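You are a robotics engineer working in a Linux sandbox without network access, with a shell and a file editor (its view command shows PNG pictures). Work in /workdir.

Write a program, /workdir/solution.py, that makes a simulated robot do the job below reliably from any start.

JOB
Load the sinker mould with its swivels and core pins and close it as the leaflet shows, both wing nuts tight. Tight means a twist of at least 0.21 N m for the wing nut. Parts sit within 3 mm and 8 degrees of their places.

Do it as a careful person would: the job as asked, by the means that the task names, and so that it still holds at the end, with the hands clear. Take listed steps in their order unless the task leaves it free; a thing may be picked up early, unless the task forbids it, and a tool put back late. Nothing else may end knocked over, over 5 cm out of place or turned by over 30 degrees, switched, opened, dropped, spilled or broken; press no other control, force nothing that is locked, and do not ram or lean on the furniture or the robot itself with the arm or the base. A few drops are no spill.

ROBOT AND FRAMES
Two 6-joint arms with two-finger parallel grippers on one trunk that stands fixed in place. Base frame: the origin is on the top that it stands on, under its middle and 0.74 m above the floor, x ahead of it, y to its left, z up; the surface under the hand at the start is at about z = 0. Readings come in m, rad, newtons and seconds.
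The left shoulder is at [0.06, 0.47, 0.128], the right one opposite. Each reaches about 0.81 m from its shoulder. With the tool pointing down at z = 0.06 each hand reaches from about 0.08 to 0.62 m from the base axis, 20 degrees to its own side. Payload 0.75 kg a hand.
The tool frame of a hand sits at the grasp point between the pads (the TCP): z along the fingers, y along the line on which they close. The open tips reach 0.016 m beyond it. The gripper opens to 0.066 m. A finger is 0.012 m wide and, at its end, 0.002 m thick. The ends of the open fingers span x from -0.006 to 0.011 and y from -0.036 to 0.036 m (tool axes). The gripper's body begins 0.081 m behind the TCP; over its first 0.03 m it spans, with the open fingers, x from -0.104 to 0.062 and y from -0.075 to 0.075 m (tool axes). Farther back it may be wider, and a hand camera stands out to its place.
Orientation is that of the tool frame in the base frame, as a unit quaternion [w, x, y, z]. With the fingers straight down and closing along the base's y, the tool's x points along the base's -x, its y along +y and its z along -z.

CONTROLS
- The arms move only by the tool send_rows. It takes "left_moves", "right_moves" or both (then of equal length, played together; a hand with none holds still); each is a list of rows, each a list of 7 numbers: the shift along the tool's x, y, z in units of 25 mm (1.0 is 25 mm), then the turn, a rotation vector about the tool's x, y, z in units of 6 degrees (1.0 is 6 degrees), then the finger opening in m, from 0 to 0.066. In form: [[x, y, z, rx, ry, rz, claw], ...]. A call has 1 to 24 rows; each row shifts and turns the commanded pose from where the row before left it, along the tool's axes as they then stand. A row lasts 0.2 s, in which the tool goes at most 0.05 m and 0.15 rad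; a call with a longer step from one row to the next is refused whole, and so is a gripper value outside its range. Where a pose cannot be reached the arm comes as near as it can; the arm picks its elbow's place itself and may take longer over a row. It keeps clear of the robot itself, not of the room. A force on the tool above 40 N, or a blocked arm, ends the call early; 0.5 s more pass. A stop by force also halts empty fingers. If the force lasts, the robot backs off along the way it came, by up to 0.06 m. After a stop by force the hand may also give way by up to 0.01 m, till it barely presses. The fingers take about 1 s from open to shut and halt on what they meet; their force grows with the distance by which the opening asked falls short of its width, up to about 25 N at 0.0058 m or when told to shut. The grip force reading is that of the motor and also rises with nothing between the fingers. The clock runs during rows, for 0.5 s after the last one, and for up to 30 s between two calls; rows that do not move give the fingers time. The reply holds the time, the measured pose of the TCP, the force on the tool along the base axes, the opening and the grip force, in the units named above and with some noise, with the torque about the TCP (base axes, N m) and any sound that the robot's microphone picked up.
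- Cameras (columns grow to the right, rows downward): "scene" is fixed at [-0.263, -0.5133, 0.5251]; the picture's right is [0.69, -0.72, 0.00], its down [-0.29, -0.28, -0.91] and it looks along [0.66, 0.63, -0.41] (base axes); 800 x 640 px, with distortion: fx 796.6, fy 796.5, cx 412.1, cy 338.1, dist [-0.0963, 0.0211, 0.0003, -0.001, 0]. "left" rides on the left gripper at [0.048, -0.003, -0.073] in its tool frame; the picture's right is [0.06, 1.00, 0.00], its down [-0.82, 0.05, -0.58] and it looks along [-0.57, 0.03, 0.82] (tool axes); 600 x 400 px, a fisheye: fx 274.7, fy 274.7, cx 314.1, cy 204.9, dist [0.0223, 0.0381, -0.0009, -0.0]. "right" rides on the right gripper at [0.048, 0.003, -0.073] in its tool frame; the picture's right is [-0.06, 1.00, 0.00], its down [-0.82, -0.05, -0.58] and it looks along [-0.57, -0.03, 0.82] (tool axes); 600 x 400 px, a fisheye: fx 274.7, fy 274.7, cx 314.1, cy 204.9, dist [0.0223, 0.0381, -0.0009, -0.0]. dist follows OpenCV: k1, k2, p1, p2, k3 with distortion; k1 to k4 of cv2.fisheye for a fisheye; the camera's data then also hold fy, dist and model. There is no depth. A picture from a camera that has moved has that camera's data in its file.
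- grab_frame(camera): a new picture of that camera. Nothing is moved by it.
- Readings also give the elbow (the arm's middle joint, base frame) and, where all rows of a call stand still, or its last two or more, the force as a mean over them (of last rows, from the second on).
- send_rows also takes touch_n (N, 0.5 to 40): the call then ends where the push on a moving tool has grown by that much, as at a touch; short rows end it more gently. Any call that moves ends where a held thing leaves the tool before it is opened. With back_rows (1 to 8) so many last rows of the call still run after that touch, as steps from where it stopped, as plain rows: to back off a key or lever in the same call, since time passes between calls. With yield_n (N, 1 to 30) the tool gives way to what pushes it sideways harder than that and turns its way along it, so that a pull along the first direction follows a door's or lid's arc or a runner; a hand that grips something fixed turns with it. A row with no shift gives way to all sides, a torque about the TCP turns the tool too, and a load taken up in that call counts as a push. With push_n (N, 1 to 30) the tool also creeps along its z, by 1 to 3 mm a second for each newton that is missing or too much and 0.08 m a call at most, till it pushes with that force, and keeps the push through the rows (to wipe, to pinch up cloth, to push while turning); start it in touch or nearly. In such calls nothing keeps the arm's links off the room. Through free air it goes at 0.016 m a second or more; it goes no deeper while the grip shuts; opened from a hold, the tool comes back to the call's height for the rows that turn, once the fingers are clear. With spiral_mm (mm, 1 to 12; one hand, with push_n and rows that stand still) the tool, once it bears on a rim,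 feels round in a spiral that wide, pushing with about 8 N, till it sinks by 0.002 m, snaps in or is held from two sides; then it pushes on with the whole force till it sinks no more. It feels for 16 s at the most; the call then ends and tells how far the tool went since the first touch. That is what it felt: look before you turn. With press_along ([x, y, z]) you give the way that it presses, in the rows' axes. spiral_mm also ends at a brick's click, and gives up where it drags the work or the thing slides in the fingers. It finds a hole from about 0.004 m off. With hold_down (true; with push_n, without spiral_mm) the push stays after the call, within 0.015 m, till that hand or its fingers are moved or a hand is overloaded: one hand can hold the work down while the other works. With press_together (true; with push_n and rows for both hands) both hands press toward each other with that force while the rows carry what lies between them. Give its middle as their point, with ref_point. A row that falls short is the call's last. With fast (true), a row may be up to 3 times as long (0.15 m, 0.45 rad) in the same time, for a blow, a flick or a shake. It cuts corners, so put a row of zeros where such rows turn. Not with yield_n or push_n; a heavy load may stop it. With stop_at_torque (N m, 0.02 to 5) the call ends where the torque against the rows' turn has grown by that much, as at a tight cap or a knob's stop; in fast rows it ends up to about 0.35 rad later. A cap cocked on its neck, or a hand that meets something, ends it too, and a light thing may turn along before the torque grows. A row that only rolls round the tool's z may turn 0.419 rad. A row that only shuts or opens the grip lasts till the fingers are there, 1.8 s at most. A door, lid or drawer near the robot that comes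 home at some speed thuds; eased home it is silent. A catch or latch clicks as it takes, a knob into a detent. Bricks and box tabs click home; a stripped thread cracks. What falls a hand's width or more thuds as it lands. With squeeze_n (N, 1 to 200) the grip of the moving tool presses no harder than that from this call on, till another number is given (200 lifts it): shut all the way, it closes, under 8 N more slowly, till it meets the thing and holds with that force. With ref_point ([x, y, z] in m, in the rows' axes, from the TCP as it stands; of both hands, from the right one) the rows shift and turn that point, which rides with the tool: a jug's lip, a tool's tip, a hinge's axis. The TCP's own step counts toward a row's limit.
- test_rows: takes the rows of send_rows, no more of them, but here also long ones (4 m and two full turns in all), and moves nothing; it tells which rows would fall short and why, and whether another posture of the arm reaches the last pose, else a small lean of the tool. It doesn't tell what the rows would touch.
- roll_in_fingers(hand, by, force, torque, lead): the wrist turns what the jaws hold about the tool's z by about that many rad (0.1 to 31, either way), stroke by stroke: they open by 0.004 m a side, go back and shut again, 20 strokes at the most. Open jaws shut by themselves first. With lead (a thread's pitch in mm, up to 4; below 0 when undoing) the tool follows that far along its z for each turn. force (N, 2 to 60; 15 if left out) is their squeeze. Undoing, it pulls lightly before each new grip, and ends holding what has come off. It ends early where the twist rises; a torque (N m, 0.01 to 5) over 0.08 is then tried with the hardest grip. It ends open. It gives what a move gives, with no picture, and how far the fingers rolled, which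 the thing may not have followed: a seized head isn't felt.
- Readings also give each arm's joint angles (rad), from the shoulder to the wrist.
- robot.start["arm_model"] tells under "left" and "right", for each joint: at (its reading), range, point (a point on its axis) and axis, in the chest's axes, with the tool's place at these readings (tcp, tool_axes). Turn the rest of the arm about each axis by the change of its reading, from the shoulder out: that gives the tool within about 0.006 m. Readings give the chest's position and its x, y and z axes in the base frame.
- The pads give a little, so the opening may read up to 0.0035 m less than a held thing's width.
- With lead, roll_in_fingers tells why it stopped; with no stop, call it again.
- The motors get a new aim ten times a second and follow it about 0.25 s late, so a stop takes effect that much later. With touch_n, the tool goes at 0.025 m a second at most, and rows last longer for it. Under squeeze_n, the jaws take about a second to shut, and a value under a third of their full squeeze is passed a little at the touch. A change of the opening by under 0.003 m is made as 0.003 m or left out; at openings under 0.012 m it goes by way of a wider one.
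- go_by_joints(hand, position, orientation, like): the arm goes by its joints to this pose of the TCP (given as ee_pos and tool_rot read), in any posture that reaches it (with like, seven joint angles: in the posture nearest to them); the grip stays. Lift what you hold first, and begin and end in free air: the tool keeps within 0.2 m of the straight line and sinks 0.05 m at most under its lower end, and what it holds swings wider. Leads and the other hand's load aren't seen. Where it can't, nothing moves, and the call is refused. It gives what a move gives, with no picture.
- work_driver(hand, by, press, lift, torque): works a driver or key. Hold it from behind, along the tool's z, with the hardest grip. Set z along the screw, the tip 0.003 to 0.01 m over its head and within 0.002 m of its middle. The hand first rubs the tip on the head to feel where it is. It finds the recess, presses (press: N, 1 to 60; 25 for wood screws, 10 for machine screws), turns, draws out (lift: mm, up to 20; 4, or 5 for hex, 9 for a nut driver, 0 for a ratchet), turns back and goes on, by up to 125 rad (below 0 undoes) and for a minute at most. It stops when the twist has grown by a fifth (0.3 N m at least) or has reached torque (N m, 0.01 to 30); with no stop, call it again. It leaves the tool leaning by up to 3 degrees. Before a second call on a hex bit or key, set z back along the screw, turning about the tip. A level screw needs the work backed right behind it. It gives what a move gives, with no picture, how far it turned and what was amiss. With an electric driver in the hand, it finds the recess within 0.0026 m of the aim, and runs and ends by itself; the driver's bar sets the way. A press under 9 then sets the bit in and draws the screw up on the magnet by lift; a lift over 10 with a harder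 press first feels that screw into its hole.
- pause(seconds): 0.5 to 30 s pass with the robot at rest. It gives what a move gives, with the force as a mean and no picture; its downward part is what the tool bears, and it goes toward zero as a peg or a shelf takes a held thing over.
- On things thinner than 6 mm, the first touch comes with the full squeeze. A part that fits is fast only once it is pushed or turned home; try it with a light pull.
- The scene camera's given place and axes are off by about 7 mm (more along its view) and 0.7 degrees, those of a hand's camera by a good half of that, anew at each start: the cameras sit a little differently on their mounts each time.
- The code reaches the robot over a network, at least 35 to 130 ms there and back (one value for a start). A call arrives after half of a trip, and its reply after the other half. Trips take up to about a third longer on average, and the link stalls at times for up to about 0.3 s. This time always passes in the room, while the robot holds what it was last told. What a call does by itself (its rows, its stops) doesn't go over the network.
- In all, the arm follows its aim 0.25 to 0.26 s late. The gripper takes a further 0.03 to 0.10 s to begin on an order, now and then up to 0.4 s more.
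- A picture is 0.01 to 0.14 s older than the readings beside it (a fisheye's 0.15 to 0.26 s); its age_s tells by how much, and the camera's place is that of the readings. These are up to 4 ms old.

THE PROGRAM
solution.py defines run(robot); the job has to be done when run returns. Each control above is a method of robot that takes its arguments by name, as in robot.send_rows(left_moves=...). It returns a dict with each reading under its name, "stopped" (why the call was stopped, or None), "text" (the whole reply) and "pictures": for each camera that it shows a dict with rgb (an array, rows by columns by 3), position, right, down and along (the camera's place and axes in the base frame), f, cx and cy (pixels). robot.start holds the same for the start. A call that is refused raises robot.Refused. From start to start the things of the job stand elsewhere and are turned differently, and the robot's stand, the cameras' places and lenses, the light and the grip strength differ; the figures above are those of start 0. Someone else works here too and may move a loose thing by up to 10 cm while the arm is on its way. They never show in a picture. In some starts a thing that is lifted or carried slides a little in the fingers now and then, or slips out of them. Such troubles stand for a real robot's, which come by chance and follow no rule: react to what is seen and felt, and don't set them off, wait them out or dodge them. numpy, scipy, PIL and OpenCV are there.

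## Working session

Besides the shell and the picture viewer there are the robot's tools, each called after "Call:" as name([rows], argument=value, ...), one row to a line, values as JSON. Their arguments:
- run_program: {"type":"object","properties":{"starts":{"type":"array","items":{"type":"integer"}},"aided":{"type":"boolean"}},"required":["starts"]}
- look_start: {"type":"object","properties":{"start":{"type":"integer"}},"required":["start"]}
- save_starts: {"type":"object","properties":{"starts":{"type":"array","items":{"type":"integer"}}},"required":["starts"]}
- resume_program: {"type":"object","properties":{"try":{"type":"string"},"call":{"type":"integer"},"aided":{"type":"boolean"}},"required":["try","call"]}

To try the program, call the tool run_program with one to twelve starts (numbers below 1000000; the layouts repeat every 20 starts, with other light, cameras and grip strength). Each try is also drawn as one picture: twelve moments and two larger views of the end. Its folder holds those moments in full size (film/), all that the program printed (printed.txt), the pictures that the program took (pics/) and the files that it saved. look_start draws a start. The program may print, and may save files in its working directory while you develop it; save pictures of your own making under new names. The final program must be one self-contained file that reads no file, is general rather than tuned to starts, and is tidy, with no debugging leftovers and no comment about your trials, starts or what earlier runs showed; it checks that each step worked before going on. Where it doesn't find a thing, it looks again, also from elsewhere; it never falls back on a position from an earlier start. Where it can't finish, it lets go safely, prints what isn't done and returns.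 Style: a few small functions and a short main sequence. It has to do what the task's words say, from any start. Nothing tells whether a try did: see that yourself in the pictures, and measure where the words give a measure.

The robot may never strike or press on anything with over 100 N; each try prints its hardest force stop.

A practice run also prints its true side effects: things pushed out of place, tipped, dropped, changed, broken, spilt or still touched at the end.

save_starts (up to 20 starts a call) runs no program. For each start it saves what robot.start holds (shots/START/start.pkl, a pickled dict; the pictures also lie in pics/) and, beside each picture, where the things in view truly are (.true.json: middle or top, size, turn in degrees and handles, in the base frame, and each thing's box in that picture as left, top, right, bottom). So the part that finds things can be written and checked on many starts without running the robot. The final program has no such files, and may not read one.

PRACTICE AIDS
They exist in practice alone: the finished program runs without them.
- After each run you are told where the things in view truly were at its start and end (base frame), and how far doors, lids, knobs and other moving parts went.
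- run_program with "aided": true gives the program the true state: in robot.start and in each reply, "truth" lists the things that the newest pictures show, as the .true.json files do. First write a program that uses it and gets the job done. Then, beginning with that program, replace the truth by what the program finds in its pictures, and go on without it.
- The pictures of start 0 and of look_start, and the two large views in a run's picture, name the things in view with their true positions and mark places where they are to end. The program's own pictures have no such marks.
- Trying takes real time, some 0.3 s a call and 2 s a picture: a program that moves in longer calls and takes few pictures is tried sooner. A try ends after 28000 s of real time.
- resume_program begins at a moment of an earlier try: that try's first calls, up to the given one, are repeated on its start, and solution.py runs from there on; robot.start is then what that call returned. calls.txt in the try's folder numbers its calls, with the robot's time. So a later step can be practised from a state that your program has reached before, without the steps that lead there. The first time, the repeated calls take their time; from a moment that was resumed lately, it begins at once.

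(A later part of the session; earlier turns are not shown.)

```bash
cd /workdir && cat src/25_kinds.py src/55_route.py src/65_sight.py src/67_search.py
```

```text
# --------------------------------------------------------------------- parts

PAD_X, TIP_Z = 3.4, 14.6
STAY, DOWN = np.eye(4), turn(Y, 180)


def pinch(point, closing, approach, depth):
    """The tool pose that has point between its pads, depth mm back from their tips."""
    return pose(point, np.c_[np.cross(closing, approach), closing, approach]) @ shift(-PAD_X, 0, depth - TIP_Z)


def pinches(point, closing, depth, pitches, rolls=(0,), sides=SIDES):
    """Grasps at point from above, pitched about the closing line and rolled about the line across it."""
    grasps = []
    for roll in rolls:
        for pitch in pitches:
            R = (turn(np.cross(closing, -Z), roll) @ turn(closing, pitch))[:3, :3]
            grasps += [pinch(point, side * R @ closing, -R @ Z, depth) for side in sides]
    return grasps


def turns(axis, count):
    return [turn(axis, 360 * k / count) for k in range(count)]


def products(first, second):
    return [A @ B for A in first for B in second]


@dataclass(eq=False)
class Kind:
    name: str
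    shape: Shape
    width: float                # between the pads
    grasps: list                # tool poses in the part's frame
    alike: list                 # motions that leave the part looking the same
    rests: list                 # its poses on a level surface through the origin, the usual one first
    entry: float                # how far above its goal it can first meet the mould
    landmark: tuple = (0, 0, 0)
    play: tuple = (3.5, 6)      # by how many mm and degrees it may seem off its goal
    weight: float = 0.0
    lean: float = 90.0          # how far the hand may lean at the goal
    setdowns: list = None       # pairs of a pose to let go of it in and the rest that it then takes

    def lying(self):
        """The ways in which it may lie, turned every way."""
        poses = products(turns(Z, 24), self.rests)
        return [T for n, T in enumerate(poses) if all(self.mismatch(T, U)[1] > 6 for U in poses[:n])]

    def mismatch(self, A, B):
        """How far two of its poses are apart, in mm and in degrees."""
        turned, axis = (inv(B) @ A @ np.array(self.alike))[:, :3, :3], self.shape.axis
        cosines = turned @ axis @ axis if axis.any() else (np.trace(turned, axis1=1, axis2=2) - 1) / 2
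        return np.linalg.norm(A[:3, 3] - B[:3, 3]), np.degrees(np.arccos(np.clip(cosines.max(), -1, 1)))


@dataclass(eq=False)
class Part:
    kind: Kind
    pose: np.ndarray            # None while its place is not known
    goal: np.ndarray
    fitted: bool = False
    last_seen: np.ndarray = None


def make_nut_kind():
    """A nut is held by its wing tips. One that lies is turned up so far that it falls on its foot when let go."""
    tips, lying = (0, 0, 13.2), shift(z=9.5) @ turn(X, 118)
    rests = [STAY, lying] + [shift(z=6.9) @ turn(X, 97.5) @ turn(Z, roll) for roll in (-13.5, 13.5)]
    grasps = pinches(tips, X, 6, (0, 10, 20, 30)) + pinches(tips, X, 3, range(45, 181, 15))
    for pitch in range(0, 26, 5):
        point = apply(lying, tips) + apply(turn(X, pitch), (0, pitch / 12, 0))
        grasps += [inv(lying) @ G for G in pinches(point, X, 3 - pitch / 21, [pitch])]
    tipped = [(shift(0, -6.8, 1) @ turn(X, a) @ shift(y=6.8), STAY) for a in (15, 25, 31, 37)]
    setdowns = [(T @ A, T @ B) for T in turns(Z, 12) for A, B in [(STAY, STAY), (lying, lying)] + tipped]
    return Kind("wing nut", make_nut(), 30.8, grasps, turns(Z, 2), rests, STUD_TOP - THREAD_TOP, (0, 0, 7), (2.5, 12),
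                lean=35, setdowns=setdowns)


DOWEL = Kind("dowel", make_dowel(), 8.0,
             pinches((0, 0, 8.5), Y, 4.5, range(-40, 41, 5), sides=(1,)) + pinches((0, 0, 7.5), Y, 0.7, (45, 50, 55, 60)),
             products(turns(Z, 24), turns(X, 2)), [shift(z=13.3), shift(z=4) @ turn(Y, 90)], 13.6)
SWIVEL = Kind("swivel", make_swivel(), 9.5, pinches((0, 0, 0), Y, 4, (0, 10, 20, 30), range(-50, 51, 10)),
              products(turns(Z, 2), turns(X, 2)), [shift(z=4.7) @ turn(X, a) for a in (0, -25, 25, -50, 50)], 2.5,
              play=(1.8, 3.5), setdowns=[(shift(z=4.7 + drop), shift(z=4.7)) for drop in (0, 3, 6)])
PIN = Kind("core pin", make_pin(), 12.0, pinches((2, 0, 0), Y, 4, (-30, -15, 0, 15, 30)), turns(X, 36),
           [shift(z=5.9), shift(z=6.5) @ turn(Y, 4.2)], 2.5, play=(1.8, 3.5))
UPPER = Kind("upper half", make_upper(), 58.0, pinches((8, 0, 10), X, 4, range(-24, 25, 6)),
             [STAY], [STAY], STUD_TOP - PARTING, (8, 0, 14), (2, 2.5), weight=4.3)
PLATE = Kind("sprue plate", make_plate(), 26.0,
             [G for y in (9, 12, 15, 20) for pitch in range(-40, 41, 10)
              for G in pinches((0, y, 4.5 + abs(pitch) / 20), X, 3.2, [pitch])],
             turns(Z, 2), [STAY], STUD_TOP - PLATE_SEAT, (0, 14, 8), (2.2, 4), weight=1.5)
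COLLAR = Kind("collar", make_collar(), 15.6, pinches((0, 0, 0.8), Y, 3.5, range(0, 51, 10)),
              products(turns(Z, 24), turns(X, 2)), [shift(z=4.5), shift(z=7.7) @ turn(Y, 90)], STUD_TOP - COLLAR_SEAT)
NUT = make_nut_kind()


def make_parts():
    """The parts in the leaflet's order, at their places on the board, each with its goal."""
    studs = [(STUD_X, END_Y * side) for side in SIDES]
    return ([Part(DOWEL, shift(85, 310 + 20 * side, 34.5), shift(DOWEL_X, END_Y * side, 37.7)) for side in (-1, 1)]
            + [Part(SWIVEL, shift(-85, y, 30.3), shift(11.7, goal, 36.5)) for y, goal in zip(RESTS, CAVITIES[::-1])]
            + [Part(PIN, shift(-98.3, -y, 31) @ turn(Y, -1.3), shift(9.0, -goal, 36.6)) for y, goal in zip(RESTS, CAVITIES[::-1])]
            + [Part(UPPER, shift(2, 255, 26), shift(STUD_X, 0, PARTING)),
               Part(PLATE, shift(95, -255, 26), shift(STUD_X, 0, PLATE_SEAT))]
            + [Part(COLLAR, None, shift(*stud, COLLAR_SEAT + 4.5)) for stud in studs]
            + [Part(NUT, None, shift(*stud, THREAD_TOP)) for stud in studs])


# ------------------------------------------------------------------ planning

def strain(arm, tools, opening, terrain, rise=15, give=0.0):
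    """How awkward each of these tool poses is.

    It is infinite where the arm cannot come down to it from rise mm above, or lacks more than give mm of room.
    """
    shape, tools = tools.shape[:-2], tools.reshape(-1, 4, 4)
    cost, (local, levels) = np.full(len(tools), np.inf), hand_points(opening)
    downward = np.flatnonzero(tools[:, 2, 2] < -0.3)
    for some in np.array_split(downward, len(downward) // 2000 + 1) if len(downward) else []:
        q = arm.joints_for(shift(z=rise) @ tools[some])
        room = np.minimum(slack(q), slack(arm.joints_for(tools[some])))
        some, q, room = (values[room > -0.01 * give] for values in (some, q, room))
        points = local @ tools[some, :3, :3].transpose(0, 2, 1) + tools[some, None, :3, 3]
        lack = terrain.crowding(points, levels)
        some, q, room, points, lack = (values[lack <= give] for values in (some, q, room, points, lack))
        near, fair = (terrain.crowding(points, levels + k) for k in (1, 2))
        tilt = np.arccos(np.minimum(-tools[some, 2, 2], 1))
        cost[some] = (lack + 0.6 * np.minimum(near, 2) + 0.1 * np.minimum(fair, 3) + 1.5 * tilt ** 2
                      + 6 * np.maximum(0.3 - room, 0) + 2 * np.maximum(-0.5 - q[:, 2], 0)
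                      + 0.3 * q[:, 3] ** 2 + 0.03 * q[:, 5] ** 2)
    return cost.reshape(shape)


class Route:
    """The easiest way of a part to its goal, by way of free spots on the board if that helps."""

    SPOTS = [shift(x, y, BOARD_TOP) for x in (-115, -75) for y in range(-100, 101, 50)]

    def __init__(self, arms, part, terrain):
        self.arms, self.kind, self.terrain = arms, part.kind, terrain
        kind, outline = part.kind, part.kind.shape.skin
        stops = [(part.goal, part.goal)] + [
            (spot @ A, spot @ B) for spot in self.SPOTS for A, B in kind.setdowns or [kind.rests[:1] * 2]
            if terrain.is_bare(apply(spot @ B, outline))]
        self.ends, self.rests = np.array(stops).transpose(1, 0, 2, 3)
        self.to_go = np.r_[0, np.full(len(stops) - 1, np.inf)]
        drops, falls = np.array([difference(*stop) for stop in stops]).T
        tolls = 1 + drops / 5 + falls / 100 + np.maximum(falls - 30, 0) / 10
        takes = [self.strains(arm, self.rests, kind.grasps, 7).min(1) for arm in arms]
        self.puts = [self.put_strains(arm, kind.grasps).min(1) for arm in arms]
        for _ in range(4):
            onward = [(take + onward).min(1) for take, onward in zip(takes, self.onward())]
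            self.to_go[1:] = (tolls + np.min(onward, axis=0))[1:]

    def strains(self, arm, poses, grasps, room, rise=15, give=0.0):
        """The strain for each pose, each way that the part looks alike there, and each grasp."""
        tools = poses[:, None, None] @ np.array(self.kind.alike)[:, None] @ np.array(grasps)
        return strain(arm, tools, self.kind.width + room, self.terrain, rise, give)

    def put_strains(self, arm, grasps, give=0.0):
        costs = self.strains(arm, self.ends, grasps, 4, give=give)
        costs[0] = self.strains(arm, self.ends[:1], grasps, 4, self.kind.entry + 14, give)[0]
        costs[0, :, [angle(G[:3, 2], -Z) > self.kind.lean for G in grasps]] = np.inf
        return costs

    def onward(self):
        """For each arm and grasp, the strain that is still to come once the part is in the hand."""
        return [(puts + self.to_go[:, None]).min(0) for puts in self.puts]

    def first_grasp(self, start):
        """The arm, the like pose, the grasp and its width to begin with from start."""
        costs = np.array([self.strains(arm, start[None], self.kind.grasps, 7)[0] + onward
                          for arm, onward in zip(self.arms, self.onward())])
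        if np.isinf(costs.min()):
            return self.any_grasp(start)
        a, k, g = np.unravel_index(costs.argmin(), costs.shape)
        return self.arms[a], start @ self.kind.alike[k], self.kind.grasps[g], self.kind.width

    def any_grasp(self, start):
        """The like for a part that lies awkwardly: whatever grasp across its middle there is room for."""
        middle, options = apply(start, self.kind.landmark), []
        outline = apply(start, self.kind.shape.edges(apply(inv(start), 1e4 * Z))[0]) - middle
        for heading in turns(Z, 24):
            beside, along = (outline @ heading[:3, :2]).T
            low, high = np.percentile(along[np.abs(beside) < 6], (0, 100))
            closing = heading[:3, 1]
            tools = pinches(middle + closing * (low + high) / 2, closing, 3, (-30, -15, 0, 15, 30), (-20, -10, 0, 10, 20), (1,))
            for arm in self.arms if high - low < OPEN - 12 else []:
                costs = strain(arm, np.array(tools), high - low + 5, self.terrain) + (high - low) / 4
                options.append((costs.min(), arm, inv(start) @ tools[costs.argmin()], high - low))
        cost, arm, grasp, width = min(options, key=lambda option: option[0])
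        if np.isinf(cost):
            raise Trouble(f"the {self.kind.name} cannot be reached")
        return arm, start, grasp, width

    def destination(self, arm, to_goal):
        """Where to let go of the part as the hand now holds it, where it will then lie, and whether that is its goal."""
        costs = self.put_strains(arm, [inv(arm.held)], 2.5)[..., 0] + np.minimum(self.to_go, 100)[:, None]
        costs[0] += 0 if to_goal else np.inf
        if np.isinf(costs.min()):
            return (self.any_spot(arm),) * 2 + (False,)
        n, k = np.unravel_index(costs.argmin(), costs.shape)
        return self.ends[n] @ self.kind.alike[k], self.rests[n] @ self.kind.alike[k], n == 0

    def any_spot(self, arm):
        """A pose just over the bare board for a part that the hand cannot turn to one of its rests."""
        outline = self.kind.shape.skin
        lowest = max(apply(arm.held, outline)[:, 2].max(), TIP_Z + 2)
        tools = products(self.SPOTS, [T @ shift(z=lowest + 0.5) @ DOWN for T in turns(Z, 24)])
        costs = strain(arm, np.array(tools), arm.opening + 7, self.terrain)
        costs += [0 if self.terrain.is_bare(apply(tool @ arm.held, outline)) else 100 for tool in tools]
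        return tools[costs.argmin()] @ arm.held


# ------------------------------------------------------------- finding parts

SEEN = 0.4          # the share of a part's edges that shows it to be there
GLIMPSED = 0.27     # the like for a part that has been felt to go in


def refit(shape, T, pictures, frame, sigma, others=(), start=None):
    """Refines a pose T in pictures; sigma is its doubt along and about the axes of frame."""
    moved = frame if start is None else start @ inv(T) @ frame
    for reaches in ((4, 3), (2, 1.5, 1.5)):
        views = []
        for picture in pictures:
            points, tangents = visible_edges(picture, [(shape, moved @ inv(frame) @ T)],
                                             list(others) + picture.fingers, picture.frame)
            views.append((picture, apply(inv(moved), points), tangents @ moved[:3, :3]))
        moved, share, _ = fit_edges(views, moved, sigma, reaches, prior=frame)
    change = twist(untwist(inv(T) @ moved @ inv(frame) @ T))
    return T @ change @ twist(np.r_[0, 0, 0, -shape.axis * (shape.axis @ untwist(change)[3:])]), share


def agreement(shape, T, pictures, others=()):
    """The share of the shape's edges that the pictures show when it is left at T."""
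    return refit(shape, T, pictures, T, np.full(6, 0.01), others)[1]


def rate(shape, T, pictures, motions, others=(), blur=1.5):
    """How well the shape suits the pictures after each of several small motions from T."""
    scores, count = np.zeros(len(motions)), 0
    for picture in pictures:
        points, tangents = visible_edges(picture, [(shape, T)], list(others) + picture.fingers, picture.frame)
        some = np.random.default_rng(0).permutation(len(points))[:100]
        if len(some) > 5:
            scores += len(some) * edge_score(picture, points[some], tangents[some], motions, blur, picture.frame)
            count += len(some)
    return scores / (count + 10)


def scan(shape, T, pictures, frame, spans, others=()):
    """The pose on a grid around T that suits the pictures best; spans are mm along and degrees about frame's axes."""
    lever = np.linalg.norm(apply(inv(frame) @ T, shape.points), axis=1).mean()
    spans, steps = np.r_[spans[:3], np.radians(spans[3:])], np.r_[1, 1, 1, np.full(3, 1 / lever)]
    grid = np.stack(np.meshgrid(*[np.arange(-n, n + 1) for n in spans // steps]), -1).reshape(-1, 6) * steps
    motions = frame @ twists(grid) @ inv(frame)
    scores = rate(shape, T, pictures, motions, others) * (1 - 0.05 * np.linalg.norm(grid / (spans + 1e-9), axis=1))
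    return motions[scores.argmax()] @ T


def settle(kind, T, terrain):
    """T, made exact if the part seems to rest on a level surface in one of its usual ways."""
    outline = apply(T, kind.shape.skin)
    ground = terrain.height(outline).max()
    rest = max(products(kind.rests, kind.alike), key=lambda rest: rest[2, :3] @ T[2, :3])
    up = T[:3, :3] @ rest[2, :3]
    if abs(outline[:, 2].min() - ground) > 3 or angle(up, Z) > 12:
        return T
    return pose((*T[:2, 3], ground + rest[2, 3]), twist(np.r_[0, 0, 0, np.cross(up, Z)])[:3, :3] @ T[:3, :3])


def expectation(cell, part):
    """Poses to look for a part round, how far to scan from them, its doubt after that, and the share that shows it."""
    kind, T = part.kind, part.pose
    if kind.entry < 4 or np.hypot(*(T - part.goal)[:2, 3]) > 4:
        spans = (4, 4, 0, 0, 0, 0 if abs(kind.shape.axis @ T[2, :3]) > 0.9 else 8)
        return [settle(kind, T, cell.terrain(part))], spans, (2, 2, 0.6, 1.5, 1.5, 5), SEEN
    if kind is NUT:
        return [part.goal @ turn(Z, a) for a in range(0, 180, 30)], (0, 0, 7, 0, 0, 15), (0.6, 0.6, 1.5, 3, 3, 8), SEEN
    heights = np.arange(3, np.clip(T[2, 3] - part.goal[2, 3], 0, kind.entry) + 4, 8)
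    return [shift(z=z) @ part.goal for z in heights], (0, 0, 4, 0, 0, 0), (0.4, 0.4, 1.5, 1, 1, 1), GLIMPSED


def find_part(cell, part, pictures, margin=0.0):
    """Refines the pose of a part that lies about where it is thought to; tells whether it is there."""
    shape, others, fits = part.kind.shape, cell.things(part), []
    guesses, spans, sigma, needed = expectation(cell, part)
    for T in guesses:
        T = scan(shape, T, pictures, pose(T[:3, 3]), spans, others)
        fits.append(refit(shape, T, pictures, pose(T[:3, 3]), sigma, others))
    part.pose, share = max(fits, key=lambda fit: fit[1])
    return share > needed + margin


def see_held(arm, pictures, slid=False):
    """Where the part sits in the fingers, and the share of edges that agree, if it has slid or if it has not."""
    shape = arm.part.kind.shape
    if slid:
        start = scan(shape, arm.held, pictures, pose(PAD), (0, 0, 9, 0, 20, 0))
        return refit(shape, arm.held, pictures, pose(PAD), (1.5, 0.4, 4, 1.5, 10, 1.5), start=start)
    ray = unit((PAD - arm.gauge.mount[:3, 3]) * (1, 0, 1))
    return refit(shape, arm.held, pictures, pose(PAD, np.c_[np.cross(Y, ray), Y, ray]), (1.5, 0.4, 0.15, 2, 4, 2))


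def has_slid(arm, pictures):
    """Whether the pictures show the held part clearly better elsewhere in the fingers than where it was."""
    known = len(arm.views) > len(pictures)
    share = agreement(arm.part.kind.shape, arm.held, pictures) if known else see_held(arm, pictures)[1]
    return share < 0.7 and see_held(arm, pictures, True)[1] > max(share + 0.15, 0.5)


def oddness(cell, picture):
    """For each pixel, how much the edges round it run all ways without a known thing to explain them."""
    gx, gy = (g / picture.light[..., None] for g in picture.gradient(1.2))
    things = cell.things()
    weight = (picture.clear & ~picture.cover(things[3:] + cell.obstacles, 2)) / (0.002 + (gx ** 2 + gy ** 2).sum(2))
    weight *= 1 - 0.5 * picture.cover(things[1:3], 2)
    xx, xy, yy = (cv2.GaussianBlur((a * b).sum(2) * weight, (0, 0), 6) for a, b in ((gx, gx), (gx, gy), (gy, gy)))
    return (xx + yy) / 2 - np.hypot((xx - yy) / 2, xy)


def oddities(cell, pictures, terrain):
    """The places where the pictures show something unknown, the plainest first."""
    spots, places = [], []
    for picture in pictures:
        odd = oddness(cell, picture)
        for row, column in zip(*np.nonzero((odd >= cv2.dilate(odd, np.ones((19, 19)))) & (odd > 0.08))):
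            ray = picture.camera[:3, 3] + np.arange(40, 400)[:, None] * picture.rays([column, row])
            met = ray[ray[:, 2] < terrain.height(ray) + 6]
            if len(met) and np.all(np.abs(met[0, :2]) < (240, 460)):
                spots.append((odd[row, column], met[0]))
    for _, place in sorted(spots, key=lambda spot: -spot[0]):
        if all(np.linalg.norm(place - other) > 14 for other in places):
            places.append(place)
    return places


def recognise(cell, kind, place, pictures, terrain, attitudes):
    """The share of edges and the pose with which a part of this kind near place suits the pictures best."""
    shape, outline, guesses = kind.shape, kind.shape.skin, []
    offsets = np.array([(x, y, 0) for x in np.arange(-12, 13, 2.0) for y in np.arange(-12, 13, 2.0)])
    for T in attitudes:
        T = pose(place - apply(T, kind.landmark)) @ T
        points = apply(T, outline) + offsets[:, None]
        drops = (points[..., 2] - terrain.height(points)).min(1)
        motions = twists(np.c_[offsets - np.outer(drops, Z), 0 * offsets])
        scores = rate(shape, T, pictures, motions, blur=2.0)
        guesses.append((scores.max(), motions[scores.argmax()] @ T))
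    fits = []
    for _, T in sorted(guesses, key=lambda guess: -guess[0])[:5]:
        for _ in range(2):
            T, share = refit(shape, T, pictures, pose(apply(T, kind.landmark)), (3, 3, 1.5, 6, 6, 10), cell.things())
        fits.append((share, T))
    return max(fits, key=lambda fit: fit[0])


STATIONS = [(x, y) for k, y in enumerate((-340, -140, 60, 260)) for x in (-90, 30, 150)[::(-1) ** k]]
TUMBLED = twists(np.c_[np.zeros((1500, 3)), Rotation.random(1500, random_state=0).as_rotvec()])


def showing(pictures, place):
    """The two nearest of the pictures that show a place."""
    some = [p for p in pictures if sample(cv2.erode(p.clear, np.ones((11, 11))), p.project(place[None]))[0]]
    return sorted(some, key=lambda p: np.linalg.norm(p.camera[:3, 3] - place))[:2]


def identify(cell, parts, place, terrain, tumbled):
    """Takes a close look at a place, and gives what lies there to one of the missing parts, if it is one."""
    pictures, kinds = cell.inspect(place, 45, 2), {part.kind: part for part in parts if part.pose is None}
    finds = [(*recognise(cell, kind, place, pictures, terrain, TUMBLED if tumbled else kind.lying()), part)
             for kind, part in kinds.items() if pictures]
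    share, T, part = max(finds, key=lambda find: find[0], default=(0, None, None))
    if share > 0.6:
        part.pose = T
        find_part(cell, part, pictures)


def search(cell, parts, near=None):
    """Finds the parts whose places are not known: first near one place, then all over the table, twice."""
    rounds = [[(x + d, y + d, BOARD_TOP) for x, y in STATIONS] for d in (0, -40)]
    if near is not None:
        rounds.insert(0, [(near[0] + x, near[1] + y, BOARD_TOP) for x, y in ((-45, -45), (45, 45))])
    for stations in rounds:
        pictures = [picture for station in stations for picture in cell.inspect(station, 130)]
        terrain = cell.terrain()
        places = oddities(cell, pictures, terrain)
        for tumbled, some in ((False, places[:25]), (True, places[:8])):
            for place in some:
                kinds = {part.kind for part in parts if part.pose is None}
                known = [apply(part.pose, part.kind.landmark) for part in cell.parts if part.pose is not None]
                if np.linalg.norm(known - place, axis=1).min() < 12:
                    continue
                if tumbled or any(recognise(cell, kind, place, showing(pictures, place), terrain, kind.lying())[0] > 0.52
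                                  for kind in kinds):
                    identify(cell, parts, place, terrain, tumbled)
                if all(part.pose is not None for part in parts):
                    return
    raise Failure(f"a {next(part for part in parts if part.pose is None).kind.name} is not to be seen")


def find_again(cell, part):
    """Looks for a part where it was last seen, and then farther afield."""
    if part.last_seen is None:
        return search(cell, [part])
    place = apply(part.last_seen, part.kind.landmark)
    pictures = cell.inspect(place, 45, 2)
    part.pose = part.last_seen
    if not find_part(cell, part, pictures, 0.1):
        part.pose = None
        search(cell, [part], place)
```

```bash
cd /workdir && cat dev/dbg.py && awk '$1>=660 && $1<=860' runs/035_start46/log.txt | cut -c1-170 | head -150
```

```text
import pickle,time,os,sys,traceback
np.set_printoptions(precision=2,suppress=True,linewidth=200)
_LIMIT=[1500]; _LOG=open('log.txt','w'); _N=[0]; _DRAW=[True]; _PICS=[]; _T0=time.time()
def LOG(*a):
    print('%4d'%_N[0],*a,file=_LOG,flush=True)
def P6(T):
    v=untwist(T); return '[%.2f %.2f %.2f | %.1f %.1f %.1f]'%(*v[:3],*np.degrees(v[3:]))
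class Counted:
    def __init__(s,r): s.r=r; s.start=r.start; s.Refused=r.Refused
    def __getattr__(s,n):
        def f(**k):
            _N[0]+=1
            if _N[0]>_LIMIT[0]: raise SystemError('call limit')
            out=getattr(s.r,n)(**k)
            if out.get('stopped'): LOG('STOPPED',n,out['stopped'][:300].replace('\n',' '))
            t=out.get('text','')
            if 'sound' in t or 'hear' in t: LOG('SOUND',[l for l in t.split('\n') if 'sound' in l or 'hear' in l])
            if 'truth' in out: s.truth=out['truth']
            return out
        return f
def _wrap(owner,name,after):
    f=getattr(owner,name) if not isinstance(owner,dict) else owner[name]
    def g(*a,**k):
        r=f(*a,**k); after(r,*a,**k); return r
    if isinstance(owner,dict): owner[name]=g
    else: setattr(owner,name,g)
def _draw(pic,things,others,color):
    if 'im' not in pic.gradients:
        pic.gradients['im']=cv2.resize((255*(pic.rgb[...,::-1]/255.)**0.8).astype(np.uint8),None,fx=2,fy=2,interpolation=cv2.INTER_CUBIC),_N[0]
    pic.im,pic.n=pic.gradients['im']
    P,_=visible_edges(pic,things,others,pic.frame)
    if len(P):
        for u in (pic.project(P)+0.5)*2-0.5: cv2.circle(pic.im,(int(u[0]*16),int(u[1]*16)),10,color,-1,cv2.LINE_AA,4)
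    cv2.imwrite('o%04d.jpg'%pic.n,pic.im,[1,88])
def _look(pic,cell,arm,*a,**k):
    LOG('look',arm.side,'%.2f'%pic.share,'tip',apply(arm.tool,PAD).round(1),'corr',apply(arm.tool,PAD)-_BEFORE[0],'open %.1f'%arm.opening)
    _draw(pic,cell.things(),pic.fingers+([(arm.part.kind.shape,arm.tool@arm.held)] if arm.part else []),(0,255,0))
    pickle.dump(dict(camera=pic.camera,tool=arm.tool,opening=arm.opening,side=arm.side,mount=arm.gauge.mount,reading=arm.reading,held=arm.held if arm.part else None,
        part=cell.parts.index(arm.part) if arm.part else None,poses=[p.pose for p in cell.parts]),open('v%04d.pkl'%_N[0],'wb'))
_wrap(Cell,'look',_look)
_BEFORE=[0]
_wrap(Arm,'picture',lambda r,arm:_BEFORE.__setitem__(0,apply(arm.tool,PAD)))
def _refit(r,shape,T,pictures,frame,*a,**k):
    if not _DRAW[0]: return
    LOG('  refit','%.2f'%r[1],'d',P6(inv(frame)@r[0]@inv(T)@frame),'at',r[0][:3,3],'tilt %.1f %.1f'%(angle(r[0][:3,2],Z),90-angle(r[0][:3,0],Z)))
    _draw(pictures[-1],[(shape,r[0])],pictures[-1].fingers,(255,0,255))
_wrap(globals(),'refit',_refit)
_ag=agreement
def agreement(*a):
    d=_DRAW[0]; _DRAW[0]=False; r=_ag(*a); _DRAW[0]=d; LOG('  agree %.2f'%r); return r
_hs=has_slid
def has_slid(arm,pictures):
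    _DRAW[0]=False; r=_hs(arm,pictures); _DRAW[0]=True
    if r: LOG('SLID?',len(pictures))
    return r
_wrap(globals(),'scan',lambda r,shape,T,pictures,frame,*a,**k:_DRAW[0] and difference(r,T)>(0.1,0.1) and LOG('  scan',P6(inv(frame)@r@inv(T)@frame)))
def _miss(tag):
    def f(r,arm,tool,*a,**k):
        p=a[0] if tag=='sink' else PAD; LOG('   ',tag,'z %.1f'%apply(tool,p)[2],'miss',apply(arm.tool,p)-apply(tool,p),'rot',np.degrees(untwist(arm.tool@inv(tool))[3:]).round(1),'push %.1f'%arm.push,r if r is not None else '')
    return f
_wrap(Arm,'glide',_miss('glide')); _wrap(Arm,'sink',_miss('sink'))
_wrap(Arm,'grip',lambda r,arm,*a,**k:LOG('    grip',a,'-> %.1f'%arm.opening,'force',arm.reply[arm.side+'_grasp_force']))
_wrap(Cell,'get_bearings',lambda r,c,arm:LOG('bearings',arm.side,P6(arm.gauge.stand@inv(arm.shoulder)),P6(inv(MOUNTS[arm.side])@arm.gauge.mount)))
_wrap(Route,'first_grasp',lambda r,route,*a:LOG('=== plan',route.kind.name,r[0].side,'w %.0f'%r[3],'tilt %.0f'%angle((r[1]@r[2])[:3,2],-Z),'q',r[0].joints_for(r[1]@r[2]).round(1)))
_wrap(Route,'destination',lambda r,route,arm,*a:LOG('  = dest',r[0][:3,3],r[2],'part tilt %.0f'%angle(r[0][:3,2],Z),'tilt %.0f'%angle((r[0]@inv(arm.held))[:3,2],-Z),'q',arm.joints_for(r[0]@inv(arm.held)).round(1)))
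_wrap(globals(),'lower',lambda r,cell,arm,goal,entry:LOG('  PECK',arm.part.kind.name,'entry',entry,'%.1f%s'%(-arm.miss(goal@inv(arm.held),foot(arm,goal))[2],'' if r else '!')))
_wrap(Arm,'wiggle',lambda r,arm,p:LOG('WIGGLE'))
_wrap(globals(),'has_entered',lambda r,cell,arm,goal:LOG('entered' if r else 'TILTED'))
_wrap(globals(),'stroke',lambda r,arm,idle:LOG('  TIGHT' if r else '  stroke','q %.2f twist %.2f idle %.2f'%(arm.reading[5],arm.twist,idle),'open %.1f'%arm.opening,apply(arm.tool,HUB)))
_wrap(Arm,'roll',lambda r,arm,*a,**k:LOG('    creep q %.2f %.2f'%(arm.reading[5],arm.twist),'aim %.2f open %.1f'%(arm.aim[5],arm.opening),apply(arm.tool,HUB)))
_wrap(globals(),'stance',lambda r,cell,part:LOG('=== plan screw',r[0].side,'tilt %.0f'%angle(r[1][:3,2],-Z),'q',r[0].joints_for(r[1]).round(1)))
_wrap(globals(),'fit',lambda r,cell,part:save_state(cell,cell.parts.index(part)))
_wrap(globals(),'search',lambda r,cell,*a:save_state(cell,'found'))
_wrap(globals(),'is_seated',lambda r,part:np.linalg.norm(part.pose[:3,3]-part.goal[:3,3])<30 and LOG('SEATED' if r else 'NOTSEATED',part.kind.name,part.pose[:3,3]-part.goal[:3,3],'%.1f deg'%part.kind.mismatch(part.pose,part.goal)[1]))
_rec=recognise
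def recognise(cell,kind,place,pictures,terrain,att):
    _DRAW[0]=False; r=_rec(cell,kind,place,pictures,terrain,att); _DRAW[0]=True
    LOG(' recog',kind.name,place.round(),len(pictures),len(att),'%.2f'%r[0],r[1][:3,3].round(1),'tilt %.0f'%angle(r[1][:3,2],Z))
    if r[0]>0.5 and pictures: _draw(pictures[-1],[(kind.shape,r[1])],pictures[-1].fingers,(255,0,255))
    return r
_TROUBLES=[3]
def _tinit(s,*a):
    Exception.__init__(s,*a); LOG('TROUBLE',*a); _TROUBLES[0]-=1
    if _TROUBLES[0]<0: raise SystemError('trouble limit')
Trouble.__init__=_tinit
def save_state(cell,tag=''):
    def arm(a): return dict(gauge=a.gauge.__dict__,aim=a.aim,asked=a.asked,held=a.held,span=a.span,part=cell.parts.index(a.part) if a.part else None,reading=a.reading,opening=a.opening,shoulder=a.shoulder,side=a.side)
    pickle.dump(dict(arms=[arm(a) for a in cell.arms],active=cell.arms.index(cell.active),parts=[(p.pose,p.fitted,p.last_seen) for p in cell.parts]),open('s%04d.pkl'%_N[0],'wb')); LOG('STATE',tag)
def load_state(robot,f):
    d=pickle.load(open(f,'rb')); _N[0]=int(f[-8:-4]); old=robot.start
    robot.start=pickle.load(open('/workdir/shots/1/start.pkl','rb')); cell=Cell(robot); robot.start=old
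    for p,(T,ok,l) in zip(cell.parts,d['parts']): p.pose,p.fitted,p.last_seen=T,ok,l
    for a,s in zip(cell.arms,d['arms']):
        a.gauge.__dict__.update(s.pop('gauge')); a.__dict__.update(s); a.reply=old; a.part=None if s['part'] is None else cell.parts[s['part']]
    cell.active=cell.arms[d['active']]; return cell
def guarded(f):
    def run(robot):
        try: f(Counted(robot))
        except Exception:
            LOG(traceback.format_exc()); print(traceback.format_exc()[-300:])
        print('calls',_N[0],'time %d'%(time.time()-_T0),'cpu %d'%time.process_time())
    return run
 665     sink z 60.8 miss [0.38 0.51 0.13] rot [ 0.2 -0.9  0.1] push 6.3 True
 665   PECK collar entry 20.0 0.9
 666     grip (22.9,) -> 22.6 force 0.1
 667     glide z 95.8 miss [ 0.16  0.11 -1.32] rot [0.  0.  0.5] push -4.6 
 668 look right 0.70 tip [ 41.6 -97.   94.1] corr [-0.36  0.11 -0.39] open 22.6
 669     glide z 121.6 miss [0.59 1.66 0.26] rot [ 0.2 -0.2  0.2] push 0.2 
 670 look right 0.77 tip [  59.3 -139.1  121.8] corr [-0.1   0.49 -0.06] open 22.6
 670   scan [0.00 0.00 -2.00 | 0.0 0.0 0.0]
 670   refit 0.62 d [-0.17 -0.15 -0.13 | 0.4 -0.7 0.0] at [ 41.83 -98.15  65.37] tilt 0.8 0.7
 670 SEATED collar [-0.17 -0.15  0.87] 0.8 deg
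 670 STATE 11
 670 === plan wing nut right w 14 tilt 10 q [0.1 0.3 0.3 0.2 1.1 2.4]
 672 look right 0.64 tip [ 116.1 -418.2   59.4] corr [-0.51  0.49  1.14] open 22.6
 672   scan [-1.00 0.00 -0.00 | 0.0 0.0 0.0]
 672   refit 0.73 d [-0.30 0.58 0.01 | -1.6 -1.0 -4.5] at [  67.37 -401.11    5.97] tilt 63.7 -19.3
 673     glide z 45.1 miss [ 1.99 -0.74 -0.25] rot [ 0.3 -0.1  0.4] push -1.8 
 674     glide z 30.1 miss [ 1.71 -1.03  0.42] rot [ 0.  -0.4  0. ] push 3.0 
 675 look right 0.73 tip [  67.6 -398.5   29.2] corr [-0.2   0.09 -1.3 ] open 22.6
 675   refit 0.65 d [0.14 -0.10 0.19 | -1.4 -1.5 -0.9] at [  67.51 -401.21    6.16] tilt 65.7 -18.9
 675   agree 0.64
 676     glide z 34.2 miss [ 1.75 -0.38 -1.45] rot [ 0.3 -0.2  0.4] push -0.8 
 677     glide z 23.2 miss [ 1.83 -0.69 -0.56] rot [ 0.1 -0.2  0.3] push 2.2 
 681     sink z 14.2 miss [ 0.45  0.24 -0.04] rot [ 0.1 -0.1 -0.3] push 3.0 True
 683     sink z 10.5 miss [-0.2   0.08  0.04] rot [ 0.1 -0.3  0. ] push 2.7 True
 684     grip (0,) -> 8.6 force 32.7
 685     glide z 40.6 miss [ 1.29  0.8  -2.68] rot [ 0.  -0.1  0.4] push -5.5 
 686 look right 0.80 tip [  67.4 -396.4   37.8] corr [ 0.21  0.01 -0.11] open 8.6
 686 SLID? 1
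 687     glide z 45.8 miss [ 2.43 -0.64 -1.72] rot [ 0.1 -0.3  0. ] push -2.5 
 688 look right 0.79 tip [  62.2 -397.2   43.7] corr [ 0.45 -0.13 -0.39] open 8.6
 688   refit 0.11 d [-0.11 -0.04 -0.02 | -1.0 -1.3 -3.6] at [ 2.19  4.09 14.56] tilt 108.9 19.9
 688   = dest [-79.63 -99.85  24.91] False part tilt 71 tilt 0 q [ 1.   0.4  0.   0.   1.1 -0. ]
 692 look right 0.69 tip [ -71.  -101.1   65.8] corr [0.2  0.2  1.48] open 8.6
 692   agree 0.08
 692   refit 0.45 d [-1.17 -0.22 0.07 | -2.2 1.9 0.7] at [ 1.28  4.03 13.95] tilt 106.9 17.9
 693     glide z 42.3 miss [2.26 0.45 3.2 ] rot [ 0.3 -0.  -0.2] push 3.1 
 694 look right 0.64 tip [ -75.2 -103.6   45.3] corr [-0.04 -0.26 -0.24] open 8.6
 694   agree 0.36
 694 SLID? 1
 695     glide z 53.3 miss [ 3.18  0.21 -1.07] rot [ 0.1 -0.   0. ] push -1.5 
 696 look right 0.64 tip [ -79.7 -103.4   51.7] corr [ 0.28 -0.02 -0.49] open 8.6
 696   refit 0.41 d [-0.16 0.02 0.05 | -0.7 1.4 0.0] at [ 1.23  4.1  13.93] tilt 106.5 16.4
 705     sink z 20.0 miss [-0.1  -0.8  -1.12] rot [0.5 0.7 0.4] push 4.8 True
 705     sink z 18.8 miss [-0.1  -0.8   0.08] rot [0.5 0.7 0.4] push 4.8 True
 705   PECK wing nut entry 0 0.4
 706     grip (17.1,) -> 17.5 force 0.2
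 707     glide z 58.6 miss [ 0.82  0.39 -1.17] rot [ 0.  -0.2  0.2] push -4.9 
 708 look right 0.61 tip [ -76.8 -104.4   57.3] corr [-0.35  0.06 -0.18] open 17.5
 709     glide z 90.9 miss [1.33 0.87 1.14] rot [ 0.3 -0.5  0.2] push -2.3 
 710 look right 0.71 tip [ -37.9 -112.9   91.9] corr [-0.76  0.08 -0.19] open 17.5
 710   scan [3.00 -1.00 -0.00 | 0.0 -0.0 -4.7]
 710   refit 0.43 d [0.02 0.16 -0.26 | 0.6 0.5 1.1] at [ -76.62 -100.69   24.65] tilt 71.9 -20.1
 710 === plan wing nut right w 31 tilt 23 q [0.9 0.2 0.4 0.4 0.6 1.2]
 712 look right 0.78 tip [ -34.1 -103.6   84.1] corr [ 0.77 -0.71  1.38] open 39.4
 712   scan [-0.00 -1.00 -0.00 | 0.0 -0.0 4.7]
 712   refit 0.59 d [-0.04 -0.07 0.10 | -0.7 1.2 1.8] at [ -76.66 -101.76   24.75] tilt 72.4 -18.9
 713     glide z 64.7 miss [ 3.13 -0.43 -1.09] rot [-0.1 -0.2 -0.4] push -1.0 
 714     glide z 49.7 miss [ 2.14 -0.06 -0.48] rot [ 0.   0.1 -0.2] push 3.5 
 715 look right 0.69 tip [ -63.4 -110.1   49.3] corr [ 0.9  -0.61  0.16] open 39.4
 715   refit 0.52 d [-0.08 0.34 -0.50 | -0.5 0.8 -1.7] at [ -76.74 -101.42   24.26] tilt 72.8 -18.1
 715   agree 0.53
 716     glide z 53.1 miss [ 1.72 -1.56 -2.93] rot [-0.2  0.   0.2] push -5.1 
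 717     glide z 42.1 miss [ 3.13 -0.58 -0.64] rot [-0.1 -0.1 -0.3] push 3.5 
 721     sink z 33.1 miss [-1.14  0.03 -0.77] rot [-0.1 -0.2  0.6] push 2.6 True
 726     sink z 29.4 miss [0.49 1.15 0.82] rot [ 0.2 -0.4 -0.1] push 11.3 False
 727     grip (0,) -> 0.0 force 22.8
 727 TROUBLE the wing nut is not where it was
 728     grip (8.0,) -> 8.2 force 0.0
 729     glide z 56.5 miss [-0.03  0.12 -2.86] rot [-0.1  0.1  0.7] push -4.7 
 731 look right 0.79 tip [ -59.8 -131.9   75.7] corr [-0.78 -0.4  -0.9 ] open 65.9
 733 look right 0.80 tip [-83.  -89.   77.3] corr [ 0.92 -0.52  0.64] open 65.9
 733   scan [1.00 -0.00 0.00 | 0.0 -0.0 -4.7]
 733   refit 0.19 d [0.07 0.89 -0.03 | 0.0 0.0 -0.9] at [ -75.68 -100.53   24.23] tilt 72.8 -18.1
 735 look right 0.70 tip [-116.6 -146.7  148.7] corr [ 0.05  0.75 -0.48] open 65.9
 737 look right 0.80 tip [-57.2 -82.9 147.9] corr [-0.22  0.19  0.26] open 65.9
 737  recog wing nut [-75. -97.  23.] 2 84 0.79 [-84.  -95.8  23. ] tilt 93
 739 look right 0.78 tip [ -63.1 -116.    78.9] corr [-0.34 -0.09  0.64] open 65.9
 741 look right 0.77 tip [-85.9 -81.1  73.4] corr [ 0.66 -0.54 -0.2 ] open 65.9
 741  recog wing nut [-75. -97.  23.] 2 84 0.79 [-84.2 -95.7  25.5] tilt 101
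 741   refit 0.74 d [0.01 -0.03 0.03 | -0.5 0.8 0.1] at [-84.2  -95.74  24.93] tilt 98.4 13.1
 741 STATE found
 741 === plan wing nut right w 11 tilt 0 q [ 1.1  0.4  0.   0.   1.1 -0.8]
 743 look right 0.79 tip [-117.6  -89.4   70.7] corr [-0.1   0.14 -0.27] open 20.3
 743   refit 0.79 d [0.16 0.24 -0.20 | -0.0 0.9 -0.4] at [-84.04 -95.5   24.7 ] tilt 98.3 13.6
 744     glide z 59.7 miss [ 0.97  0.07 -0.67] rot [-0.2 -0.3  0.1] push -0.6 
 745     glide z 44.7 miss [ 0.7   0.38 -1.13] rot [-0.2 -0.1  0.3] push 2.8 
 746 look right 0.74 tip [-79.2 -92.7  44.2] corr [-0.07  1.13  0.64] open 20.3
 746   refit 0.71 d [-0.44 0.06 0.10 | -0.4 -1.2 -0.9] at [-84.48 -95.44  25.  ] tilt 96.5 12.7
 746   agree 0.79
 747     glide z 49.1 miss [ 3.51 -0.07 -1.14] rot [0.2 0.3 0.1] push -0.9 
 748     glide z 38.1 miss [3.31 0.34 0.6 ] rot [ 0.3  0.1 -0. ] push 3.2 
 752     sink z 29.1 miss [0.14 0.54 0.43] rot [ 0.3  0.1 -0.1] push 3.9 True
 754     sink z 25.4 miss [ 0.15 -0.33  0.38] rot [ 0.1 -0.2  0.2] push 3.0 True
 755     grip (0,) -> 10.1 force 32.4
 756     glide z 55.7 miss [ 0.59  1.33 -1.84] rot [-0.   0.1  0.3] push -4.7 
 757 look right 0.79 tip [-80.  -93.1  53. ] corr [-0.51 -0.39 -0.81] open 9.4
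 757   refit 0.42 d [-0.70 -0.01 0.07 | 1.9 5.2 1.3] at [ 2.95  4.35 10.91] tilt 82.3 -7.9
 757   = dest [ -80.24 -100.38   25.3 ] False part tilt 98 tilt 0 q [ 1.   0.4  0.   0.   1.1 -0. ]
 759 look right 0.71 tip [ -76.1 -101.5   53.7] corr [-0.02 -0.61  0.32] open 9.4
 759   agree 0.50
 759 SLID? 1
 760     glide z 61.7 miss [ 3.43 -0.36 -1.77] rot [-0.1  0.1 -0.1] push -2.0 
 761 look right 0.70 tip [ -80.3 -102.1   59.6] corr [ 0.47 -0.25 -0.3 ] open 9.4
 761   refit 0.78 d [-0.80 -0.02 0.14 | 1.7 5.0 2.9] at [ 1.95  4.3  10.71] tilt 82.7 -3.0
 762     glide z 39.3 miss [ 2.79  0.95 -1.18] rot [-0.  -0.  -0.1] push -0.1 
 763 look right 0.68 tip [ -75.  -102.6   39.3] corr [-0.72  0.03  1.16] open 9.4
 763   agree 0.81
 763   refit 0.78 d [-0.11 0.05 0.09 | 0.4 1.2 0.2] at [ 1.79  4.34 10.79] tilt 83.0 -1.9
 772     sink z 20.0 miss [ 0.75 -0.53 -0.38] rot [-0.1 -0.2 -0.4] push 2.7 True
 775     sink z 18.8 miss [ 0.89 -0.35  0.81] rot [-0.1 -0.3 -0. ] push 9.5 False
 775   PECK wing nut entry 0 1.1
 776     grip (18.6,) -> 18.3 force 0.0
 777     glide z 56.3 miss [ 1.12  1.6  -2.02] rot [0.  0.2 0.2] push -4.3 
 778 look right 0.64 tip [ -74.7 -102.6   53.5] corr [ 0.27  0.03 -0.83] open 18.3
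 779     glide z 87.5 miss [ 3.66 -0.42 -2.21] rot [-0.2  0.1  0.3] push -5.1 
 780 look right 0.68 tip [-103.8  -78.    85.2] corr [ 0.46  0.36 -0.17] open 18.3
 780   scan [2.00 1.00 0.00 | 0.0 0.0 0.0]
 780   refit 0.78 d [-0.52 -0.84 0.13 | -0.5 -1.4 0.9] at [ -78.76 -100.21   25.03] tilt 96.0 13.7
 780 === plan wing nut right w 10 tilt 0 q [ 1.   0.4  0.   0.   1.1 -0. ]
 782 look right 0.75 tip [-101.2  -69.8   78.1] corr [-0.35  0.11  0.3 ] open 18.3
 782   refit 0.85 d [0.26 -0.15 -0.20 | 0.5 0.7 1.4] at [ -78.5  -100.36   24.7 ] tilt 98.3 13.5
 783     glide z 59.8 miss [2.38 2.13 0.27] rot [ 0.2 -0.3  0.1] push 0.1 
 784     glide z 44.8 miss [ 2.05  1.43 -0.09] rot [-0.1 -0.2  0.3] push 3.8 
 785 look right 0.70 tip [ -72.2 -101.3   44.9] corr [ 0.29 -0.22  0.24] open 18.3
 785   refit 0.82 d [-0.16 0.11 -0.06 | -0.8 -0.9 -1.1] at [ -78.66 -100.25   24.84] tilt 96.4 13.2
 785   agree 0.82
 786     glide z 49.1 miss [ 2.33 -1.53 -3.51] rot [-0.1  0.3  0.1] push -4.7 
 787     glide z 38.1 miss [3.5  0.27 1.23] rot [ 0.2  0.1 -0. ] push 2.7 
 791     sink z 29.1 miss [-0.38 -0.64  0.17] rot [ 0.1  0.  -0.1] push 3.2 True
 793     sink z 25.4 miss [-0.19  0.24 -0.37] rot [ 0.2 -0.1 -0.1] push 2.9 True
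 794     grip (0,) -> 9.7 force 33.0
 795     glide z 55.2 miss [ 0.55  1.15 -1.76] rot [-0.1  0.1  0.2] push -4.6 
 796 look right 0.68 tip [ -75.4 -100.6   52.6] corr [-0.34 -0.26 -0.85] open 9.7
 796 SLID? 1
 797     glide z 60.6 miss [ 3.53  0.58 -1.41] rot [ 0.2 -0.2 -0.1] push -1.6 
 798 look right 0.73 tip [-79.3 -99.6  59.9] corr [0.58 0.39 0.78] open 9.7
 798 SLID? 2
 798   scan [0.00 0.00 -3.00 | 0.0 5.4 -0.0]
 798   refit 0.82 d [-1.83 0.13 0.04 | 2.0 10.9 0.5] at [ 2.06  4.58 11.07] tilt 86.0 -2.4
 798   = dest [-80.   -99.49  25.28] False part tilt 94 tilt 0 q [ 1.   0.4  0.   0.   1.1 -0. ]
 800 look right 0.74 tip [-76.7 -98.6  58.4] corr [-0.51 -0.13 -0.1 ] open 9.7
 800   agree 0.84
 800   refit 0.86 d [0.04 0.01 0.01 | 1.3 0.1 -0.6] at [ 2.09  4.58 11.22] tilt 87.5 -2.3
 801     glide z 39.8 miss [ 1.44  1.04 -0.75] rot [-0.1 -0.2  0.2] push 2.0 
 802 look right 0.70 tip [ -75.3 -101.6   39.7] corr [-0.06  0.32  0.71] open 9.7
 802   agree 0.82
 802   refit 0.87 d [-0.01 -0.01 0.01 | -0.1 0.2 0.1] at [ 2.07  4.56 11.21] tilt 87.3 -2.1
 807     sink z 20.0 miss [ 0.8  -0.89 -0.52] rot [-0.2 -0.   0.1] push 3.0 True
 808     sink z 18.8 miss [ 0.81 -0.89  0.18] rot [-0.2 -0.   0.1] push 2.8 True
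 808   PECK wing nut entry 0 0.5
```

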